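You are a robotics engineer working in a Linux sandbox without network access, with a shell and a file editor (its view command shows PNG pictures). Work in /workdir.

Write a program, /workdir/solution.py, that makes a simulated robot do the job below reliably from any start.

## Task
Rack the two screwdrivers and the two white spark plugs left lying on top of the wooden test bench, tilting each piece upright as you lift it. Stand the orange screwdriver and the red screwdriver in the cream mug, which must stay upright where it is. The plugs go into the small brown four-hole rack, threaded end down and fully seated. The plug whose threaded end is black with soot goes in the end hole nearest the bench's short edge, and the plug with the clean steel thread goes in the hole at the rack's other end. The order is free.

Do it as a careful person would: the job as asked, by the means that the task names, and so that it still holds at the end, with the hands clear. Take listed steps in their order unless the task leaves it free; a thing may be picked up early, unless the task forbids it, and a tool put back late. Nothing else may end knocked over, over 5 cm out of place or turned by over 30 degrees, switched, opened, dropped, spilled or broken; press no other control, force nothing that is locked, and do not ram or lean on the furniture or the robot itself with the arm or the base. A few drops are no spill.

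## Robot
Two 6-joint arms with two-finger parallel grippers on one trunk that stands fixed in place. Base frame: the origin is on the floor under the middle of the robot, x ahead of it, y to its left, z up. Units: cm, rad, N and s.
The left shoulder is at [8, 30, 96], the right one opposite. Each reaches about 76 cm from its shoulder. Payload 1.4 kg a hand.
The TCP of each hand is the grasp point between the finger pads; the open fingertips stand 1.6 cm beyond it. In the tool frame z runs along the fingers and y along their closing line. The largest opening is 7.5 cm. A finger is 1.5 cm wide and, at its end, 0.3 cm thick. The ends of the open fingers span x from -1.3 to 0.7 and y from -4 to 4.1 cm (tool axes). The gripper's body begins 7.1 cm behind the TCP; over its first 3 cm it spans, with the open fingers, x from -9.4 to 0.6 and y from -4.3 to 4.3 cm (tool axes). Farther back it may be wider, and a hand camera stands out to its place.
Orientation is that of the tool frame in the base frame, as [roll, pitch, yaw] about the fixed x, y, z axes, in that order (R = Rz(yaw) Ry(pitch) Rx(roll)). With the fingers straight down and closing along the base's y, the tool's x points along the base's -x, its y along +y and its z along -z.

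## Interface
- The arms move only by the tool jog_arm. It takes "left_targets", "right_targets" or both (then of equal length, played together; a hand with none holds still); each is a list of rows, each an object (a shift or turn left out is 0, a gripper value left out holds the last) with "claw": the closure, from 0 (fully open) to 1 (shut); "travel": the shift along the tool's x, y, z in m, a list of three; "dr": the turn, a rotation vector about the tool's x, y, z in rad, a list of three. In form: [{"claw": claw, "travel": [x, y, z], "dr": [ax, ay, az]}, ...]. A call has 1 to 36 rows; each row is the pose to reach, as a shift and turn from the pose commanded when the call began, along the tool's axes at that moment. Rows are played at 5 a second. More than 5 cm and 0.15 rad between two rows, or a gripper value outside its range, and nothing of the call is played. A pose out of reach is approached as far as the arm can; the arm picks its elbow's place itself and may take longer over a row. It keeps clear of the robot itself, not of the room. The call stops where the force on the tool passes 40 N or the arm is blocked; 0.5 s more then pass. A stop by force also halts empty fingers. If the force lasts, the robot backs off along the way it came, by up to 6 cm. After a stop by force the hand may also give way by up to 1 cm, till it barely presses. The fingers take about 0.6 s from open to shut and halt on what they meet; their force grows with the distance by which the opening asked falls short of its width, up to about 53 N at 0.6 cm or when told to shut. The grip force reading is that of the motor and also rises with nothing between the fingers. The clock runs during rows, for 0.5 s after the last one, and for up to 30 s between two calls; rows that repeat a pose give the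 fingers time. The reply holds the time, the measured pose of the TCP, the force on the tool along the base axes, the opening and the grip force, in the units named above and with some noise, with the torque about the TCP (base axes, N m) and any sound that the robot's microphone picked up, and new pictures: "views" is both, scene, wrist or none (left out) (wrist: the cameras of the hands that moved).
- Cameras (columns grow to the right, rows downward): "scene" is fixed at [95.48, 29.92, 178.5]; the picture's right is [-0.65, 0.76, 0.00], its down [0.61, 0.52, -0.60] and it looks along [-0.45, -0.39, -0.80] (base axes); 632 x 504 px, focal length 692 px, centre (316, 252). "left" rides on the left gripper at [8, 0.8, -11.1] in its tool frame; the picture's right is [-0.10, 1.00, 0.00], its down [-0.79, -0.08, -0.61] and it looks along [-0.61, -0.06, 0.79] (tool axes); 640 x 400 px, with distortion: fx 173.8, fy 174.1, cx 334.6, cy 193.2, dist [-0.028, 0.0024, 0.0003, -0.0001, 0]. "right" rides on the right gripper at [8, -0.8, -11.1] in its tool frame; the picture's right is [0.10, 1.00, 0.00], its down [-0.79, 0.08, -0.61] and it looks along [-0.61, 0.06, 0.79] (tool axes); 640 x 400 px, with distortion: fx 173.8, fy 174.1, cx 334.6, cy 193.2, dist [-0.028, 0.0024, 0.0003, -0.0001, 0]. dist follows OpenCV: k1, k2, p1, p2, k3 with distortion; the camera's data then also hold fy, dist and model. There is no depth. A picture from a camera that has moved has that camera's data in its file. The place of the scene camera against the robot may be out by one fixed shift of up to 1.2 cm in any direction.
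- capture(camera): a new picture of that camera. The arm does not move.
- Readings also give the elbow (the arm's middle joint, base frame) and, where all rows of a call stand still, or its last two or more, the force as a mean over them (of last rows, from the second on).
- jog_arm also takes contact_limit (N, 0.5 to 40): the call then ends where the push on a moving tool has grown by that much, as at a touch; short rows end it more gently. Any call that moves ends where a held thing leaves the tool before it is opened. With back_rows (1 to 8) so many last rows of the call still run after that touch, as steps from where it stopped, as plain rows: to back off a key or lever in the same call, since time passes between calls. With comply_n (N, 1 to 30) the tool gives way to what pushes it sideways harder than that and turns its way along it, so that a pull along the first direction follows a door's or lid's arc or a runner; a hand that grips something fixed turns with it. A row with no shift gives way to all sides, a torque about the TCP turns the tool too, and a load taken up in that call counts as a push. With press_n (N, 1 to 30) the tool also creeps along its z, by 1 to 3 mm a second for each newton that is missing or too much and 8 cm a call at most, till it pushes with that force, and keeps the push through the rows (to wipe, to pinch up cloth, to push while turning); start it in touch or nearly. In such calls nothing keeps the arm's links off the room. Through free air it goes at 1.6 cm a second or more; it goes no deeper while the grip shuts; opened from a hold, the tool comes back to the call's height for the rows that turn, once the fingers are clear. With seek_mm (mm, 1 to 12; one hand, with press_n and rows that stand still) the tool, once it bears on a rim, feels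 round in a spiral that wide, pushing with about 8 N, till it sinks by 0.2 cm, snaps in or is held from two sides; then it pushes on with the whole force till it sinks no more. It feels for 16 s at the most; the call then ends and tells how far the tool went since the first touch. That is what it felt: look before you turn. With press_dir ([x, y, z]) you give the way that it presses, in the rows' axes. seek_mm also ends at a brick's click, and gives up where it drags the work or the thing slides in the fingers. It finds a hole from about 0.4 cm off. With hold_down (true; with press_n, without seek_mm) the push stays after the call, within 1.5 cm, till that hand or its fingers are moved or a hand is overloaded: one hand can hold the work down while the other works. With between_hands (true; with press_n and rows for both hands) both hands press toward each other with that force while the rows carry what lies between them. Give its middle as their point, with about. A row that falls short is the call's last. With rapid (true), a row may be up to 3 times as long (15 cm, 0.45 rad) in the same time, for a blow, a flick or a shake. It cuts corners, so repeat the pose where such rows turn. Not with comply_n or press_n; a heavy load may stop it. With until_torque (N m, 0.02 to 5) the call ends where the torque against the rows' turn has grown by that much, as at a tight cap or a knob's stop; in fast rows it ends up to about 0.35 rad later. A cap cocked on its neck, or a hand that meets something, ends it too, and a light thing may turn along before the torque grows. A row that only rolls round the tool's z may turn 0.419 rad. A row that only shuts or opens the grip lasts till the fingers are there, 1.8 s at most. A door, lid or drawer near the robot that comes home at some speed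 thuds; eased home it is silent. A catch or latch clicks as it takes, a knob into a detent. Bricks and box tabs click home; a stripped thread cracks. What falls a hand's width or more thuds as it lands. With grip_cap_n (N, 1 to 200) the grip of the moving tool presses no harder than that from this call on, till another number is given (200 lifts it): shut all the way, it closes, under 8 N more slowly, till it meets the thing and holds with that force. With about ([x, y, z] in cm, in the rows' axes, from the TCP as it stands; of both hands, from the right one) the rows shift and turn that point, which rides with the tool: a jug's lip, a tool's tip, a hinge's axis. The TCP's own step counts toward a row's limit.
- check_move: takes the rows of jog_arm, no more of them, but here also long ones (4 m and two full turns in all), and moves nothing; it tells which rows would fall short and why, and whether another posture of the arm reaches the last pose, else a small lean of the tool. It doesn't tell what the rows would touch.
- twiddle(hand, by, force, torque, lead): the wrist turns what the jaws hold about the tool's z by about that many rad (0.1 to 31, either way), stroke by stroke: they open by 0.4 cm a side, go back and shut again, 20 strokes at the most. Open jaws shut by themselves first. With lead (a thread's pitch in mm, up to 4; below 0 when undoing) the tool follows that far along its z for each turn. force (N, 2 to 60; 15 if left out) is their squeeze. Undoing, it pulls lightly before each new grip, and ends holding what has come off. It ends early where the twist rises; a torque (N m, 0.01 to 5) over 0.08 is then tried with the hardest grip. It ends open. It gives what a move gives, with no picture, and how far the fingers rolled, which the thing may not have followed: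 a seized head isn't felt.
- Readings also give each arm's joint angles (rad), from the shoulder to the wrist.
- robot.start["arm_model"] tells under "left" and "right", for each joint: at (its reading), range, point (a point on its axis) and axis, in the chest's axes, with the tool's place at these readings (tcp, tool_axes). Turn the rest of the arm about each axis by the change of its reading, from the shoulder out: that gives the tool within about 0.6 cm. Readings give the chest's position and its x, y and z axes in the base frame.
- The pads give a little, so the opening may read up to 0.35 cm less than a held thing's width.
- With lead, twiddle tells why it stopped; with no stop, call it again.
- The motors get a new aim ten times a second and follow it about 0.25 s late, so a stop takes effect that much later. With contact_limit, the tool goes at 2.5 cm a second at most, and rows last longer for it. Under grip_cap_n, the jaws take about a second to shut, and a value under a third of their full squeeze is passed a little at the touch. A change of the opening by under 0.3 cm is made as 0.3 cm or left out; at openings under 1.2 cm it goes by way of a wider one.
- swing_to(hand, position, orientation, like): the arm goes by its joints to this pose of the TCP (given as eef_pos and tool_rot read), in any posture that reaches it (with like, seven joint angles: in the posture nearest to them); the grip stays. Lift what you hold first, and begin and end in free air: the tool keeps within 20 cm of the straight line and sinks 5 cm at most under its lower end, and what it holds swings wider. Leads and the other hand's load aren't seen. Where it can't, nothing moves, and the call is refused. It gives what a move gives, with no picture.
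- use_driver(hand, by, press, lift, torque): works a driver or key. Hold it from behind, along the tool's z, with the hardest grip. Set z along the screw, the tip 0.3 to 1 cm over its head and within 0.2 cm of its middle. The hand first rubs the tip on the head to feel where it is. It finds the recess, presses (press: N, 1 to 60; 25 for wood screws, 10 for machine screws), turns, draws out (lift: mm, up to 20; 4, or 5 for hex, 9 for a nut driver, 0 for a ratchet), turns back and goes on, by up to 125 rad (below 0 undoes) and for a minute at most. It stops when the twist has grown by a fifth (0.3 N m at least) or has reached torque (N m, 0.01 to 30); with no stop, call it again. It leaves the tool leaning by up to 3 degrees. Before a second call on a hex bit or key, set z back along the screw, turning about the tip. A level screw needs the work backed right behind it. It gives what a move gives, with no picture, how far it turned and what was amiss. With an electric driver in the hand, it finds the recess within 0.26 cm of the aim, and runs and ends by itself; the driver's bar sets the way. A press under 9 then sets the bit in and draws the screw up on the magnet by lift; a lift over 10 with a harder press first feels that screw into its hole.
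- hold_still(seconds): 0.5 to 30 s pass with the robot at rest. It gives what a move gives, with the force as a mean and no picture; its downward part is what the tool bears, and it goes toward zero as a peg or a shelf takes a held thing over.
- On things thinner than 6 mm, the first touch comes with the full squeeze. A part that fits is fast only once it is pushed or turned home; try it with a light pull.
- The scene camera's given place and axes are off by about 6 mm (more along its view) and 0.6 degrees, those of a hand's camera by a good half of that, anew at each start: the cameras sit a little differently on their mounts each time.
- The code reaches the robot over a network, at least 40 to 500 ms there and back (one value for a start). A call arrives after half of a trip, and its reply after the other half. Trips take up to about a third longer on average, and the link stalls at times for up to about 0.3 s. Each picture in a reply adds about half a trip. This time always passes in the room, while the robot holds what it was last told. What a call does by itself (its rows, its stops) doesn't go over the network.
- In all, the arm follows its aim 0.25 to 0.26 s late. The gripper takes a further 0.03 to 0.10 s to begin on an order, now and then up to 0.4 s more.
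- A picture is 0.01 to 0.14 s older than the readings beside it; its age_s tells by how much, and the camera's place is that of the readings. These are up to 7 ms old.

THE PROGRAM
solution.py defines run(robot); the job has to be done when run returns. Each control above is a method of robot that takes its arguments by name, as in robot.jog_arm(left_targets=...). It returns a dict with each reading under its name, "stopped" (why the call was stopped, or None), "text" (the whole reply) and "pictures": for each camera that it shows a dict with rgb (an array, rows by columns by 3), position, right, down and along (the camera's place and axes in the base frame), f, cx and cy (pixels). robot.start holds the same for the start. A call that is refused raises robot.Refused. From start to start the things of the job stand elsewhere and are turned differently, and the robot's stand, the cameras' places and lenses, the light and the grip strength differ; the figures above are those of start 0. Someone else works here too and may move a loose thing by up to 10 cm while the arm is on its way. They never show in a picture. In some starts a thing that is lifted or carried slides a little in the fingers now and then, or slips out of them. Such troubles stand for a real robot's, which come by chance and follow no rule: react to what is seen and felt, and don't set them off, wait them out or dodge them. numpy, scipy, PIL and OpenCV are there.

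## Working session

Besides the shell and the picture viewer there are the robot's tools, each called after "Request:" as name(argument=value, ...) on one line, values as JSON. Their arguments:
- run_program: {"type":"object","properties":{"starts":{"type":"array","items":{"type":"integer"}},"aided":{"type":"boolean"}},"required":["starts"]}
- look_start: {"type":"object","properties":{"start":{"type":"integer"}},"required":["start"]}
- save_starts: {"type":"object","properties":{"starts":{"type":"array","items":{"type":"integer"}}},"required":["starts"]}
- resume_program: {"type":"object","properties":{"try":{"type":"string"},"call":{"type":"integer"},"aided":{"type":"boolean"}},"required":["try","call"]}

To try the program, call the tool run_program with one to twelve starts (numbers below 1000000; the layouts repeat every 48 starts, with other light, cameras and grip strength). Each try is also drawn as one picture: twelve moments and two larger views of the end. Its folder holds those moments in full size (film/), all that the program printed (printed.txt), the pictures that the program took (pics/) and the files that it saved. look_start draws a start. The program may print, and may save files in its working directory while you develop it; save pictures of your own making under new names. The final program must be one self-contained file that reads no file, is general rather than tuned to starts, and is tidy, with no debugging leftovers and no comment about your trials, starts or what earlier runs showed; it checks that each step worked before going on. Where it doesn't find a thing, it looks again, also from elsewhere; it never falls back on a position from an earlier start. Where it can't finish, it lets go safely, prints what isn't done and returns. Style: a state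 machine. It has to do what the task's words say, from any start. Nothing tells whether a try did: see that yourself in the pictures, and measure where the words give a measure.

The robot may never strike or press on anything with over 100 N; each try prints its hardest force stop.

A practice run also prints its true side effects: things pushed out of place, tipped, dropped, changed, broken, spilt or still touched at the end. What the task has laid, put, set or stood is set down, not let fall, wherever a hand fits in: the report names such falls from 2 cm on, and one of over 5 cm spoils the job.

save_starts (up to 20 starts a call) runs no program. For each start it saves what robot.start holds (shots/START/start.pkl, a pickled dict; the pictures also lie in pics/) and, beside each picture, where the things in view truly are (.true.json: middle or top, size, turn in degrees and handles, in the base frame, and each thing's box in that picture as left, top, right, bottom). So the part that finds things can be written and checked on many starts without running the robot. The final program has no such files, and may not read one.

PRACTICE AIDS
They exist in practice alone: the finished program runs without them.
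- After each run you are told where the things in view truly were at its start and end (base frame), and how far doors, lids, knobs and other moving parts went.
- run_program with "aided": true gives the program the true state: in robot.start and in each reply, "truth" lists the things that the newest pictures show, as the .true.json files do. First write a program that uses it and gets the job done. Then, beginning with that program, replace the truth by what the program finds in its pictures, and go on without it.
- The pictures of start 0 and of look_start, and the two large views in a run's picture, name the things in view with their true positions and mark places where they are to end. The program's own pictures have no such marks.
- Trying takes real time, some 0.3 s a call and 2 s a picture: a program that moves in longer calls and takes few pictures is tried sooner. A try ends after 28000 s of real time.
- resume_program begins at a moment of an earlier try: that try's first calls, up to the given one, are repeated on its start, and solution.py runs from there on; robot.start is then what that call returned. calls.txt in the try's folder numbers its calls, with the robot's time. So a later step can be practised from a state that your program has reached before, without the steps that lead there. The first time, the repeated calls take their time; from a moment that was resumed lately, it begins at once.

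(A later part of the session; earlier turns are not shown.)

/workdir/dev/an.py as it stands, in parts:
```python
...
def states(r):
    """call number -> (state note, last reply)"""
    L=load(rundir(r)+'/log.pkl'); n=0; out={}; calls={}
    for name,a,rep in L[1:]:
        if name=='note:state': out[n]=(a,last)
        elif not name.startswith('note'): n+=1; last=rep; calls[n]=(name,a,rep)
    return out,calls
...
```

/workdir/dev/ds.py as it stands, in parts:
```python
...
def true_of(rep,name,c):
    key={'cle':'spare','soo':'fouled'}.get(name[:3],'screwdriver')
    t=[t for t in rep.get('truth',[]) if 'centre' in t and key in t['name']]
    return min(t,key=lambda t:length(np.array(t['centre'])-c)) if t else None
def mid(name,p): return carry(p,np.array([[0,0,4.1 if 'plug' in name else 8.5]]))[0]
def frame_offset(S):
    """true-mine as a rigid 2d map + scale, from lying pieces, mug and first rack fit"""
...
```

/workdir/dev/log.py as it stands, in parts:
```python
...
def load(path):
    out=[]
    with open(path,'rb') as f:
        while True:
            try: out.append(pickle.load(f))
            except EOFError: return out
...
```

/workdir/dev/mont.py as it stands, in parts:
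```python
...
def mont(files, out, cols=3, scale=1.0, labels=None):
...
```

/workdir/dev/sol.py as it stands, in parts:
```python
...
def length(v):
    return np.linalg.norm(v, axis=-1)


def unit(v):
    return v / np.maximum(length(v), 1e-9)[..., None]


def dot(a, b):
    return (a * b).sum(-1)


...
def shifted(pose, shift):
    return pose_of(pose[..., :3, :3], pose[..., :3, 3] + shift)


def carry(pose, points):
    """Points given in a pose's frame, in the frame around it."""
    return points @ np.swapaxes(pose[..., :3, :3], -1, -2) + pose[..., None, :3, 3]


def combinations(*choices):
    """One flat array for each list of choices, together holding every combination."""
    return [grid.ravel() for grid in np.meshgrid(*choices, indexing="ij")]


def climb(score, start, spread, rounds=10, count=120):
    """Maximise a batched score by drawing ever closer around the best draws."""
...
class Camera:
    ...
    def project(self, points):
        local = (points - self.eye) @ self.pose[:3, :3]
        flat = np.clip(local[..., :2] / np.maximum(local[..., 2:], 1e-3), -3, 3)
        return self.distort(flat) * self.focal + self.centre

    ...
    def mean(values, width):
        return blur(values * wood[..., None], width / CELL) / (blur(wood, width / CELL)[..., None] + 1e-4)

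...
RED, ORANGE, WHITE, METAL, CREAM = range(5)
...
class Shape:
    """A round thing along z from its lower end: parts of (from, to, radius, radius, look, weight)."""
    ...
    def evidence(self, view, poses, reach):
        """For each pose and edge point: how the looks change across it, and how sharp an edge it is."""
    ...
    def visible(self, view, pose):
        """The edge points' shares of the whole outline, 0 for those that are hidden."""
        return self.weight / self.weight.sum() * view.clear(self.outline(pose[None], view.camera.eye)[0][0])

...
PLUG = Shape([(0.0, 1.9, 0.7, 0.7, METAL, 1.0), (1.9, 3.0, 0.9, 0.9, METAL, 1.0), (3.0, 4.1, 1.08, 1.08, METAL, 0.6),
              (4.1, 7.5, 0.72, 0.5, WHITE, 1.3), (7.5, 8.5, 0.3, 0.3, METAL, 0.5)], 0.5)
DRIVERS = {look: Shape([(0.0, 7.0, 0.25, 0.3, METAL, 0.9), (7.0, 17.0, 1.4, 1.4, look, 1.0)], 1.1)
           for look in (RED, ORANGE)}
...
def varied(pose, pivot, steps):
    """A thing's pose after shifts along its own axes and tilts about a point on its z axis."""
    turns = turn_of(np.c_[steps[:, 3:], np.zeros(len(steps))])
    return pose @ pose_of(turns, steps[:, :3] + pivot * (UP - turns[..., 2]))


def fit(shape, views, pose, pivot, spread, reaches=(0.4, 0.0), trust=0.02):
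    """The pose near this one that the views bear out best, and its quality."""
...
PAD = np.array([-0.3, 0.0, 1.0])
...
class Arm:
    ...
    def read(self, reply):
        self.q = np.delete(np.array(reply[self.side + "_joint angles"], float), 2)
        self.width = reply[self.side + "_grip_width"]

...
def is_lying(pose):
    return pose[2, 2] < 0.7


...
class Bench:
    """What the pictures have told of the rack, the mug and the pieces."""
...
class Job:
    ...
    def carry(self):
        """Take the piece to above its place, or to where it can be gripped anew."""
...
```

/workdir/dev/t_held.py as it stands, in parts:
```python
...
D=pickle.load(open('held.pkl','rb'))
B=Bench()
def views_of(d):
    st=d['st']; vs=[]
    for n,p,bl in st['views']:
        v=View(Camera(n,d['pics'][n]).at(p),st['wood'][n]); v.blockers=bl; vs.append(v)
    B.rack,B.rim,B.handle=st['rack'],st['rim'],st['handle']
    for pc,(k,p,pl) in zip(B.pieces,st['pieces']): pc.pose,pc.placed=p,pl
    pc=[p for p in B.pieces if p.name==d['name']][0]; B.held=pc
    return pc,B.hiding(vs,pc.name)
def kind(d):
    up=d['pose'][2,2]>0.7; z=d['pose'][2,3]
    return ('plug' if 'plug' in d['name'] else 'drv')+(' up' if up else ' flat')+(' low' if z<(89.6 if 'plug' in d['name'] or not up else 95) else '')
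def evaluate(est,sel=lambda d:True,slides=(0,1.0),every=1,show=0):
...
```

View /workdir/dev/m1.png

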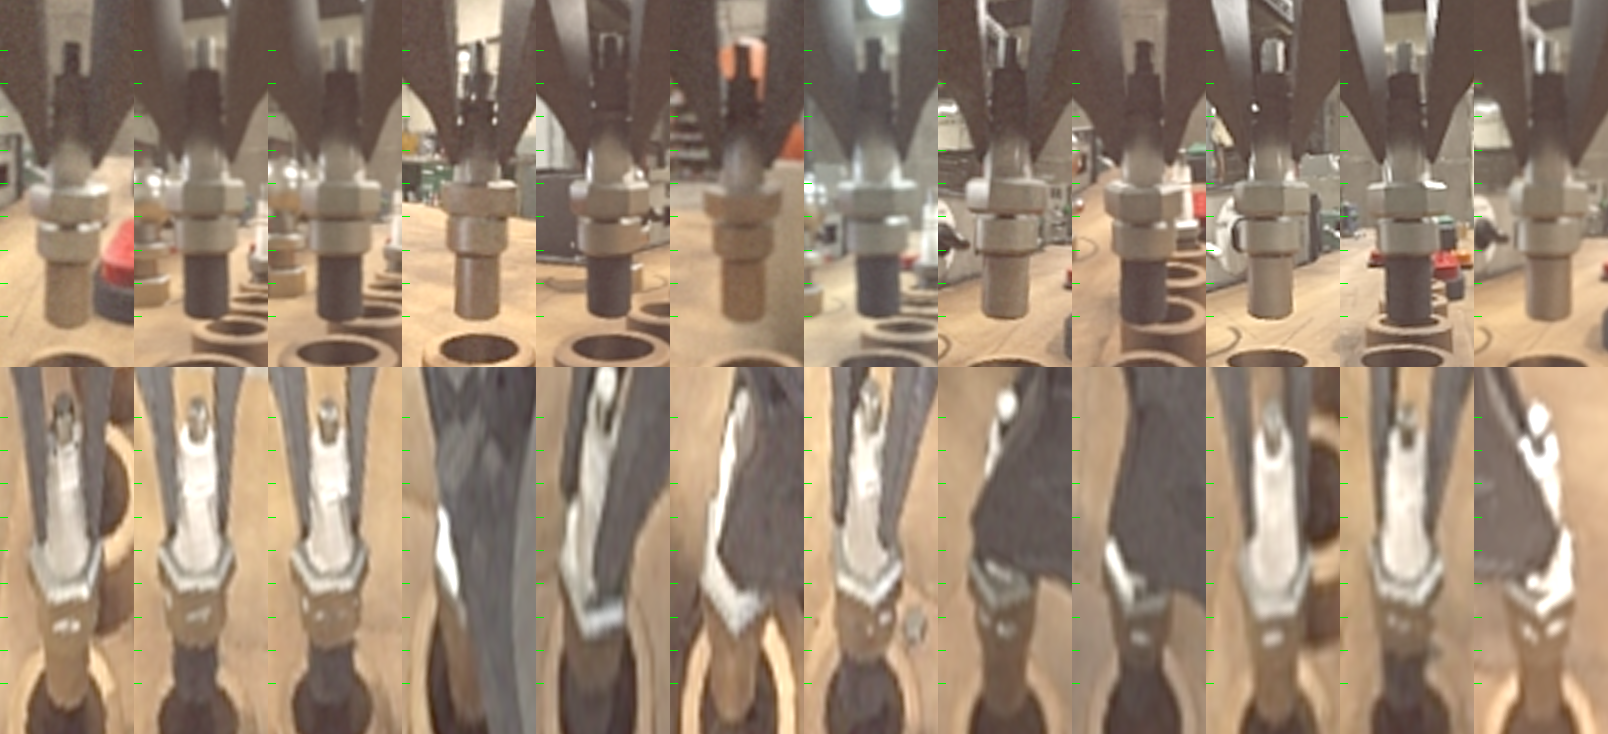

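```bash
cd /workdir/dev; cat > t1.py <<'E'
from t_held import *
Z,X=np.meshgrid(np.arange(9.5,-1.5,-0.02),np.arange(-2,2,0.02),indexing='ij')
out=[]
for kd in ('plug up','plug flat'):
  for front in (0.0,0.8):
    acc=[]
    for d in [d for d in D if kind(d)==kd and not(d['run']=='009_start8')]:
        pc,vs=views_of(d); true=shifted(d['pose'],d['err']); v=vs[1]
        if abs(unit(v.camera.eye-true[:3,3])@true[:3,2])>0.7: continue
        c=true[:3,3]+4*true[:3,2]; side=unit(np.cross(true[:3,2],v.camera.eye-c)); fr=np.cross(side,true[:3,2])
        P=true[:3,3]+Z[...,None]*true[:3,2]+X[...,None]*side+front*fr
        im=cv2.remap(v.shade,v.camera.project(P).astype(np.float32),None,cv2.INTER_CUBIC)
        gz=length(im[4:,2:-2]-im[:-4,2:-2]); gx=length(im[2:-2,4:]-im[2:-2,:-4])
        acc.append(np.dstack([np.log1p(gz/0.1),np.log1p(gx/0.1),0*gx]))
    m=np.mean(acc,0); im=np.ascontiguousarray(np.clip(m*200,0,255).astype(np.uint8))
    for z in range(0,9): im[int((9.46-z)/0.02),:12]=(0,0,255)
    for x in (-1,0,1): im[:12,int((x+1.96)/0.02)]=(0,0,255)
    out.append(im); print(kd,len(acc))
    if front==0:
        for z0,z1 in ((.3,1.5),(2,2.7),(3.2,3.9),(4.3,4.8),(7.6,8.1)):
            p=m[int((9.46-z1)/.02):int((9.46-z0)/.02),:,1].mean(0); x=np.arange(len(p))*.02-1.96; lo=0.15 if z0>7 else .5; hi=.4 if z0>7 else 1.4
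            print('  r',z0,[round(x[(s*x>lo)&(s*x<hi)][p[(s*x>lo)&(s*x<hi)].argmax()],2) for s in(-1,1)])
    p=m[:,78:118,0].mean(1); z=9.46-np.arange(len(p))*.02
    print('  z',front,[(round(z[i],2),round(p[i],2)) for i in range(5,len(p)-5) if p[i]==p[i-5:i+6].max() and p[i]>0.45])
cv2.imwrite('m1.png',np.hstack(out))
E
python t1.py
```

```text
plug up 52
  r 0.3 [-0.54, 0.84]
  r 2 [-0.78, 1.12]
  r 3.2 [-1.06, 1.34]
  r 4.3 [-0.56, 0.8]
  r 7.6 [-0.16, 0.36]
  z 0.0 [(8.96, 0.48), (8.32, 0.84), (7.36, 0.62), (5.06, 0.5), (3.9, 0.73), (2.84, 0.82), (1.88, 0.79), (-0.08, 1.37), (-0.54, 0.7), (-0.76, 0.6), (-1.12, 0.7), (-1.26, 0.72)]
plug up 52
  z 0.8 [(8.7, 0.5), (8.12, 0.91), (7.18, 0.7), (5.0, 0.51), (4.06, 0.72), (3.88, 0.74), (3.04, 0.74), (2.86, 0.78), (2.02, 0.87), (0.14, 1.39), (-0.3, 0.7), (-0.74, 0.67), (-1.02, 0.79)]
plug flat 20
  r 0.3 [-0.68, 0.66]
  r 2 [-0.66, 0.58]
  r 3.2 [-0.7, 0.6]
  r 4.3 [-0.7, 0.58]
  r 7.6 [-0.32, 0.2]
  z 0.0 [(8.34, 0.55), (7.46, 0.76), (6.64, 0.95), (6.38, 1.14), (6.24, 1.08), (6.0, 1.06), (5.48, 0.73), (5.28, 0.7), (3.94, 1.49), (3.06, 1.47), (2.92, 1.64), (1.94, 1.31), (1.82, 1.3), (-0.04, 1.07)]
plug flat 20
  z 0.8 [(8.08, 0.54), (7.26, 0.71), (6.4, 1.01), (6.14, 1.13), (5.52, 0.71), (5.36, 0.71), (5.1, 0.73), (4.04, 1.62), (3.1, 1.71), (2.02, 1.47), (0.18, 1.09)]
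```

View /workdir/dev/m1.png

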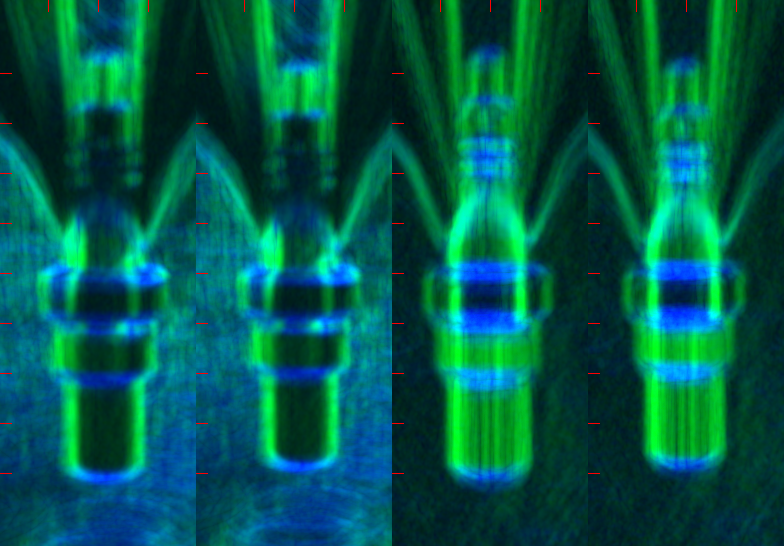

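```bash
cd /workdir/dev; cat > t_held2.py <<'E'
from t_held import *
PARTS=[(0.1, 2.0, 0.69, 0.69, METAL, 1.0), (2.0, 3.0, 0.95, 0.95, METAL, 1.0), (3.0, 4.03, 1.15, 1.15, METAL, 0.6),
              (4.03, 7.3, 0.69, 0.48, WHITE, 1.3), (7.3, 8.25, 0.26, 0.26, METAL, 0.5)]
P2=Shape(PARTS,0.5)
class Front(Shape):
    def outline(self, poses, eye):
        axis = poses[:, None, :3, 2]
        centres = poses[:, None, :3, 3] + self.height[:, None] * axis
        toward = unit(eye - centres)
        tilt = dot(toward, axis)
        side = unit(np.cross(axis, toward))
        facing = tilt * self.outward > 0
        radius = np.where(facing, self.radius, np.maximum(self.radius, self.other))
        front = np.where(facing & (self.other == 0), -1, 1) * np.cos(self.angle)
        points = centres + radius[..., None] * (front[..., None] * np.cross(side, axis) + np.sin(self.angle)[:, None] * side)
        lengthwise = self.outward[:, None] * unit(axis - tilt[..., None] * toward)
        return points, np.where(self.outward[:, None] == 0, np.sign(self.angle)[:, None] * side, lengthwise)
P3=Front(PARTS,0.5)
def make(shape,which,lookw,endw=1,edgew=1,trust=0.02,wristw=1):
    def est(pc,vs,tool,start):
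        spot=dot(carry(tool,PAD[None])[0]-start[:3,3],start[:3,2])
        spread=np.array((0.6,0.05,0.6,0.01,0.03))
        V=[(v,shape.visible(v,start)*np.where(shape.outward==0,1,endw)*(1 if v.camera.name=='scene' else wristw)) for v in vs if ('s' if v.camera.name=='scene' else 'w') in which]
        def score(draws):
            poses=varied(start,spot,draws*spread); total=-trust*dot(draws,draws)
            for v,w in V:
                looks,edges=shape.evidence(v,poses,reach)
                total=total+(looks*lookw*(shape.look==WHITE)*(v.camera.name=='scene')+edgew*edges)@w
            return total
        x,z=combinations(np.arange(-3,3.1,0.3),np.arange(-3,3.1,0.2)); G=np.c_[x,0*x,z,0*x,0*x]
        reach=0.15; s=score(G); best=G[s.argmax()]
        reach=0.0; best,q=climb(score,best,[0.3,1,0.2,1,0.7],rounds=7,count=96)
        return varied(start,spot,(best*spread)[None])[0],q
    return est
sel=lambda d:kind(d)=='plug up'
if __name__=='__main__':
    for name,e in (('P2 w',make(P2,'w',0)),('P3 w',make(P3,'w',0)),('P3 ws',make(P3,'ws',0.5)),('P3 ws ends2',make(P3,'ws',0.5,2)),('P3 s',make(P3,'s',1.0))):
        print(name); evaluate(e,sel,(1.0,))
E
time python t_held2.py
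```

```text
P2 w
plug up        1.0 n 54 mean [-0.19 -0.04 -0.05 -0.04] sd [0.58 0.04 0.27 0.6 ] >.4: 18 >.8: 12 q 0.67/0.29
P3 w
plug up        1.0 n 54 mean [-0.13 -0.05 -0.08 -0.17] sd [0.51 0.04 0.29 0.68] >.4: 21 >.8: 9 q 0.68/0.30
P3 ws
plug up        1.0 n 54 mean [-0.14 -0.05  0.02 -0.66] sd [0.4  0.04 0.4  0.89] >.4: 13 >.8: 12 q 1.58/0.59
P3 ws ends2
plug up        1.0 n 54 mean [-0.15 -0.05  0.1  -0.58] sd [0.39 0.05 0.3  1.23] >.4: 8 >.8: 8 q 2.24/0.90
P3 s
plug up        1.0 n 54 mean [-0.06 -0.02  0.16 -0.48] sd [0.32 0.02 0.48 0.86] >.4: 27 >.8: 13 q 0.95/-0.00
real	0m42.060s
user	0m39.753s
sys	0m1.199s
```

```bash
cd /workdir/dev; cat > t1.py <<'E'
from t_held2 import *
e=make(P3,'ws',0.5,2)
ims=[];lab=[]
for d in [d for d in D if sel(d) and d['run']!='009_start8']:
    pc,vs=views_of(d); true=shifted(d['pose'],d['err']); p,q=e(pc,vs,d['tool'],true)
    er=true[:3,:3].T@(p[:3,3]-true[:3,3])
    if length(er)>0.45:
        print(d['run'],d['n'],er,q,[round(P3.visible(v,true).sum(),2) for v in vs])
        for v in vs:
            c=v.camera; m=carry(true,np.array([[0,0,4.]]))[0]; px=c.project(m); half=6*c.focal[0]/((m-c.eye)@c.pose[:3,2]); k=100/half
            U,V=np.meshgrid(np.linspace(-half,half,200),np.linspace(-half,half,200))
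            im=np.ascontiguousarray(cv2.remap(c.rgb,(np.dstack([U,V])+px).astype(np.float32),None,cv2.INTER_CUBIC).clip(0,255).astype(np.uint8)[...,::-1])
            for pose,col in((true,(0,255,0)),(p,(0,0,255))):
                for x in c.project(P3.outline(pose[None],c.eye)[0][0][P3.visible(v,true)>0]): cv2.circle(im,tuple(np.round((x-px)*k+100).astype(int)),1,col,-1)
            ims.append(im); lab.append('%s %d'%(d['run'][9:],d['n']))
mont(ims[:24],'m1.png',8,1,lab[:24])
E
python t1.py
```

```text
007_start2 153 [0.02 0.1  0.93] 1.5764717482805097 [0.36, 0.8]
007_start2 162 [-1.73 -0.08  0.52] 0.9961360426045114 [0.06, 0.8]
007_start2 219 [-0.22 -0.07  0.85] 2.1670796503448493 [0.82, 0.81]
007_start2 226 [-0.08 -0.04  1.01] 2.1572385248292565 [0.8, 0.81]
007_start2 229 [ 0.02 -0.04  1.09] 2.1984533948323817 [0.82, 0.83]
007_start2 233 [-0.14 -0.07  0.95] 1.9962775117619356 [0.82, 0.81]
007_start3 255 [ 0.45 -0.07  0.83] 2.3626763359276053 [0.87, 0.82]
```

View /workdir/dev/m1.png

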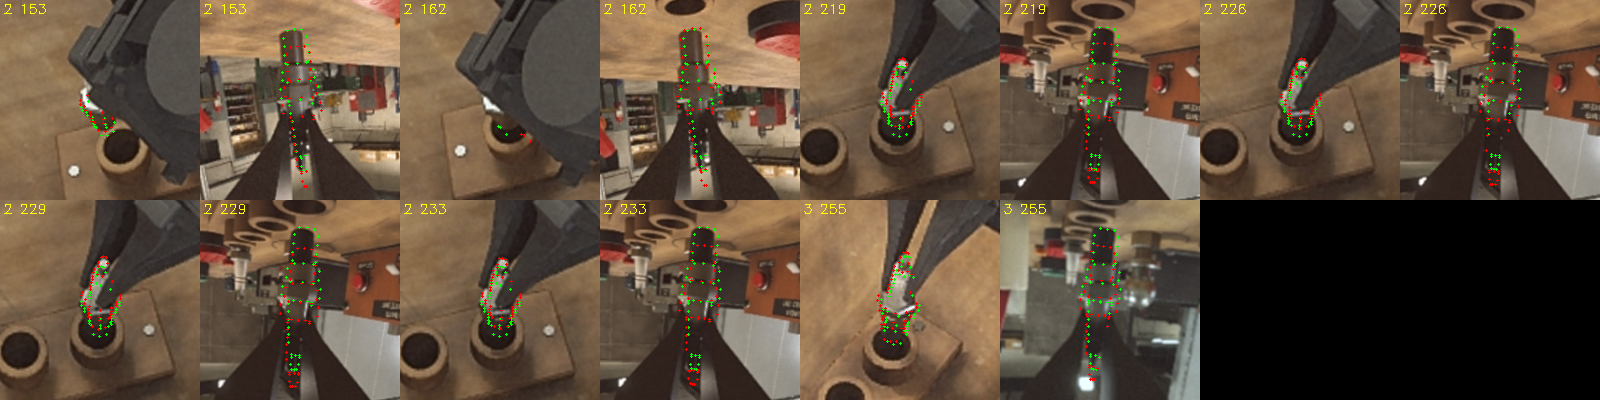

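```bash
cd /workdir/dev; python - <<'E'
t=open('t_held.py').read()
t=t.replace("B=Bench()\n","B=Bench()\nfor d in D: d['err']=d['err']-d['tool'][:3,1]*(d['err']@d['tool'][:3,1])\n")
open('t_held.py','w').write(t)
t=open('t_held2.py').read()
t=t.replace("def make(shape,which,lookw,endw=1,edgew=1,trust=0.02,wristw=1):","def make(shape,which,lookw,endw=1,edgew=1,trust=0.02,wristw=1,tipw=1):")
t=t.replace("np.where(shape.outward==0,1,endw)*","np.where(shape.outward==0,1,endw)*np.where((shape.other==0),tipw,1)*")
t=t[:t.index("if __name__")]+'''if __name__=='__main__':
    for name,e in (('P3 w',make(P3,'w',0,2)),('P3 w tip',make(P3,'w',0,2,tipw=2)),('P3 ws ends2',make(P3,'ws',0.5,2)),('P3 ws tip',make(P3,'ws',0.5,2,tipw=2)),('P2 ws tip',make(P2,'ws',0.5,2,tipw=2))):
        print(name); evaluate(e,sel,(1.0,))
'''
open('t_held2.py','w').write(t)
E
time python t_held2.py
```

```text
P3 w
plug up        1.0 n 54 mean [-0.07 -0.   -0.04 -0.6 ] sd [0.34 0.02 0.14 1.29] >.4: 9 >.8: 3 q 1.10/0.55
P3 w tip
plug up        1.0 n 54 mean [-0.11 -0.   -0.05 -0.82] sd [0.24 0.02 0.14 1.23] >.4: 8 >.8: 1 q 1.36/0.61
P3 ws ends2
plug up        1.0 n 54 mean [-0.07 -0.01 -0.03 -1.01] sd [0.13 0.03 0.08 1.29] >.4: 0 >.8: 0 q 2.28/1.30
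P3 ws tip
plug up        1.0 n 54 mean [-0.11 -0.01 -0.03 -1.09] sd [0.17 0.03 0.09 1.23] >.4: 2 >.8: 1 q 2.64/1.46
P2 ws tip
plug up        1.0 n 54 mean [-0.09 -0.01 -0.02 -0.11] sd [0.21 0.03 0.19 1.11] >.4: 4 >.8: 3 q 2.51/1.59
real	0m38.306s
user	0m36.588s
sys	0m1.000s
```

```bash
cd /workdir/dev; cat > t_held3.py <<'E'
from t_held2 import *
DR={k:Front(v.parts,1.1) for k,v in DRIVERS.items()}
def make2(lookw,wl,endw=2):
    def est(pc,vs,tool,start):
        shape=P3 if pc.hole is not None else DR[pc.shape.colour]
        spot=dot(carry(tool,PAD[None])[0]-start[:3,3],start[:3,2])
        spread=np.array((0.6,0.05,0.6,0.01,0.03))
        V=[(v,shape.visible(v,start)*np.where(shape.outward==0,1,endw)) for v in vs]
        def score(draws):
            poses=varied(start,spot,draws*spread); total=-0.02*dot(draws,draws)
            for v,w in V:
                looks,edges=shape.evidence(v,poses,reach)
                total=total+(looks*(shape.look==shape.colour)*(lookw if v.camera.name=='scene' else wl)+edges)@w
            return total
        x,z=combinations(np.arange(-3,3.1,0.3),np.arange(-3,3.1,0.2)); G=np.c_[x,0*x,z,0*x,0*x]
        reach=0.15; s=score(G); best=G[s.argmax()]
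        reach=0.0; best,q=climb(score,best,[0.3,1,0.2,1,0.7],rounds=7,count=96)
        return varied(start,spot,(best*spread)[None])[0],q-score(np.zeros((1,5)))[0]
    return est
if __name__=='__main__':
    evaluate(make2(0.5,0.5),lambda d:True,(1.0,),show=0)
    evaluate(make2(1.0,1.0),lambda d:True,(1.0,),show=0)
E
time python t_held3.py
```

```text
drv flat       1.0 n 65 mean [ 0.02 -0.01 -0.28  0.12] sd [0.19 0.03 0.36 0.78] >.4: 28 >.8: 3 q 0.84/0.33
drv flat low   1.0 n 50 mean [ 0.02 -0.01 -0.24 -0.02] sd [0.22 0.04 0.38 1.01] >.4: 20 >.8: 4 q 0.77/0.25
drv up         1.0 n 40 mean [-0.03 -0.   -0.34 -0.12] sd [0.18 0.05 0.26 0.41] >.4: 14 >.8: 3 q 0.96/0.39
drv up low     1.0 n 20 mean [-0.12  0.01 -0.32  0.33] sd [0.18 0.01 0.4  0.71] >.4: 12 >.8: 3 q 0.40/0.11
plug flat      1.0 n 91 mean [ 0.01 -0.01  0.02  0.06] sd [0.11 0.03 0.11 1.14] >.4: 2 >.8: 0 q 1.03/0.32
plug flat low  1.0 n 70 mean [ 0.01 -0.    0.03 -0.1 ] sd [0.1  0.03 0.14 1.06] >.4: 2 >.8: 1 q 0.96/0.35
plug up        1.0 n 54 mean [-0.07 -0.   -0.03 -0.89] sd [0.12 0.02 0.08 1.28] >.4: 1 >.8: 0 q 0.89/0.39
plug up low    1.0 n 25 mean [-0.23 -0.01 -0.17  0.16] sd [0.33 0.02 0.38 1.07] >.4: 7 >.8: 4 q 0.48/0.17
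drv flat       1.0 n 65 mean [ 0.02 -0.02 -0.28  0.24] sd [0.17 0.03 0.32 0.85] >.4: 26 >.8: 3 q 0.95/0.33
drv flat low   1.0 n 50 mean [ 0.01 -0.01 -0.2   0.07] sd [0.22 0.04 0.34 1.06] >.4: 18 >.8: 1 q 0.89/0.32
drv up         1.0 n 40 mean [-0.04 -0.01 -0.34 -0.04] sd [0.18 0.04 0.26 0.69] >.4: 15 >.8: 3 q 1.12/0.45
drv up low     1.0 n 20 mean [-0.12 -0.   -0.32  0.34] sd [0.2  0.02 0.4  0.88] >.4: 12 >.8: 4 q 0.51/0.13
plug flat      1.0 n 91 mean [ 0.02 -0.01 -0.    0.05] sd [0.15 0.03 0.18 1.16] >.4: 3 >.8: 1 q 1.07/0.30
plug flat low  1.0 n 70 mean [ 0.   -0.    0.03 -0.08] sd [0.08 0.03 0.14 1.06] >.4: 1 >.8: 1 q 1.04/0.38
plug up        1.0 n 54 mean [-0.06 -0.   -0.03 -1.02] sd [0.11 0.02 0.07 1.25] >.4: 0 >.8: 0 q 0.92/0.38
plug up low    1.0 n 25 mean [-0.24 -0.01 -0.17  0.05] sd [0.33 0.03 0.37 1.32] >.4: 8 >.8: 4 q 0.50/0.17
real	2m27.764s
user	2m18.160s
sys	0m2.286s
```

```bash
cd /workdir/dev; cat > ds2.py <<'E'
"""dataset of hover observations of lying pieces"""
from ds import *
D=[]
for r in sys.argv[2:]:
    S,C=states(r); off=frame_offset(S); ns=sorted(S)
    for n,m in zip(ns,ns[1:]):
        st,rep=S[n]; k=S[m][0]['held']
        if k and not st['held'] and len(st['views'])==2:
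            p=[p for kk,p,_ in st['pieces'] if kk==k][0]; c=mid(k,p); t=true_of(rep,k,c)
            if t and is_lying(p):
                D.append(dict(run=r,n=n,name=k,pose=p,err=np.array(t['centre'])-c-off(c),yaw=t['yaw'],st=st,
                   pics={v[0]:{kk:(np.asarray(x,np.uint8) if kk=='rgb' else x) for kk,x in rep['pictures'][v[0]].items()} for v in st['views']}))
pickle.dump(D,open(sys.argv[1],'wb')); print(len(D))
for d in D:
    e=d['pose'][:3,:3].T@d['err']
    if length(e)>0.45: print(d['run'],d['n'],d['name'],e)
E
python ds2.py lying.pkl 007_start1 007_start2 007_start3 007_start4 009_start5 009_start6 009_start7 009_start8 009_start9 009_start10
```

```text
81
007_start1 83 red screwdriver [0.   0.09 0.46]
009_start6 105 red screwdriver [0.   0.03 0.46]
009_start6 219 sooty plug [ 0.04 -0.01  0.5 ]
009_start6 282 sooty plug [ 0.04 -0.04  0.69]
009_start8 172 clean plug [-1.16 -0.83 -1.27]
```

```bash
cd /workdir/dev; cat > t_lying.py <<'E'
from t_held3 import *
import t_held
L=pickle.load(open('lying.pkl','rb'))
def run_(shapes,endw=1):
    R={}; rng=np.random.default_rng(0)
    for d in L:
        if (d['run'],d['n'])==('009_start8',172): continue
        pc,vs=views_of(d); true=shifted(d['pose'],d['err']*[1,1,0]); sh=copy.copy(shapes[pc.shape.colour]); sh.weight=sh.weight*np.where(sh.outward==0,1,endw)
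        start=shifted(true,np.r_[rng.normal(size=2)*0.25,0])
        p,q=fit(sh,vs,start,pc.kind.middle,0.6*np.array([0,.6,.7,.1,0]))
        c=np.array([[0,0,4.1 if 'plug' in d['name'] else 8.5]]); e=true[:3,:3].T@(carry(p,c)-carry(true,c))[0]
        R.setdefault(d['name'][:3],[]).append((*e[1:],q))
    for k,r in sorted(R.items()):
        r=np.array(r); print('  ',k,len(r),r.mean(0),r.std(0),np.abs(r[:,:2]).max(0),r[:,2].min().round(2))
if __name__=='__main__':
  for name,s,w in (('old',{**DRIVERS,WHITE:PLUG},1),('P2',{**DRIVERS,WHITE:P2},1),('P3',{**DR,WHITE:P3},1),('P3 e2',{**DR,WHITE:P3},2)):
    print(name); run_(s,w)
E
python t_lying.py
```

```text
old
   cle 20 [ 0.05 -0.03  0.97] [0.07 0.09 0.09] [0.2  0.16] 0.85
   ora 19 [-0.07 -0.04  1.06] [0.1  0.19 0.14] [0.26 0.53] 0.59
   red 16 [-0.01 -0.16  1.01] [0.14 0.23 0.11] [0.34 0.46] 0.84
   soo 25 [-0.02 -0.09  0.91] [0.06 0.18 0.13] [0.15 0.69] 0.73
P2
   cle 20 [0.05 0.07 1.02] [0.07 0.08 0.09] [0.22 0.25] 0.89
   ora 19 [-0.07 -0.04  1.06] [0.1  0.19 0.14] [0.26 0.53] 0.59
   red 16 [-0.01 -0.16  1.01] [0.14 0.23 0.11] [0.34 0.46] 0.84
   soo 25 [-0.02 -0.01  0.97] [0.05 0.14 0.13] [0.14 0.43] 0.79
P3
   cle 20 [0.05 0.07 1.05] [0.06 0.08 0.09] [0.17 0.27] 0.91
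   ora 19 [-0.06 -0.16  1.08] [0.1  0.16 0.15] [0.24 0.53] 0.59
   red 16 [-0.   -0.28  1.03] [0.14 0.14 0.11] [0.34 0.48] 0.82
   soo 25 [-0.02  0.02  1.01] [0.05 0.1  0.14] [0.13 0.19] 0.8
P3 e2
   cle 20 [0.04 0.08 0.98] [0.06 0.08 0.09] [0.16 0.26] 0.84
   ora 19 [-0.06 -0.24  1.05] [0.1  0.21 0.14] [0.24 0.56] 0.65
   red 16 [-0.01 -0.29  0.98] [0.14 0.13 0.11] [0.34 0.49] 0.76
   soo 25 [-0.02  0.03  0.96] [0.05 0.09 0.13] [0.14 0.19] 0.76
```

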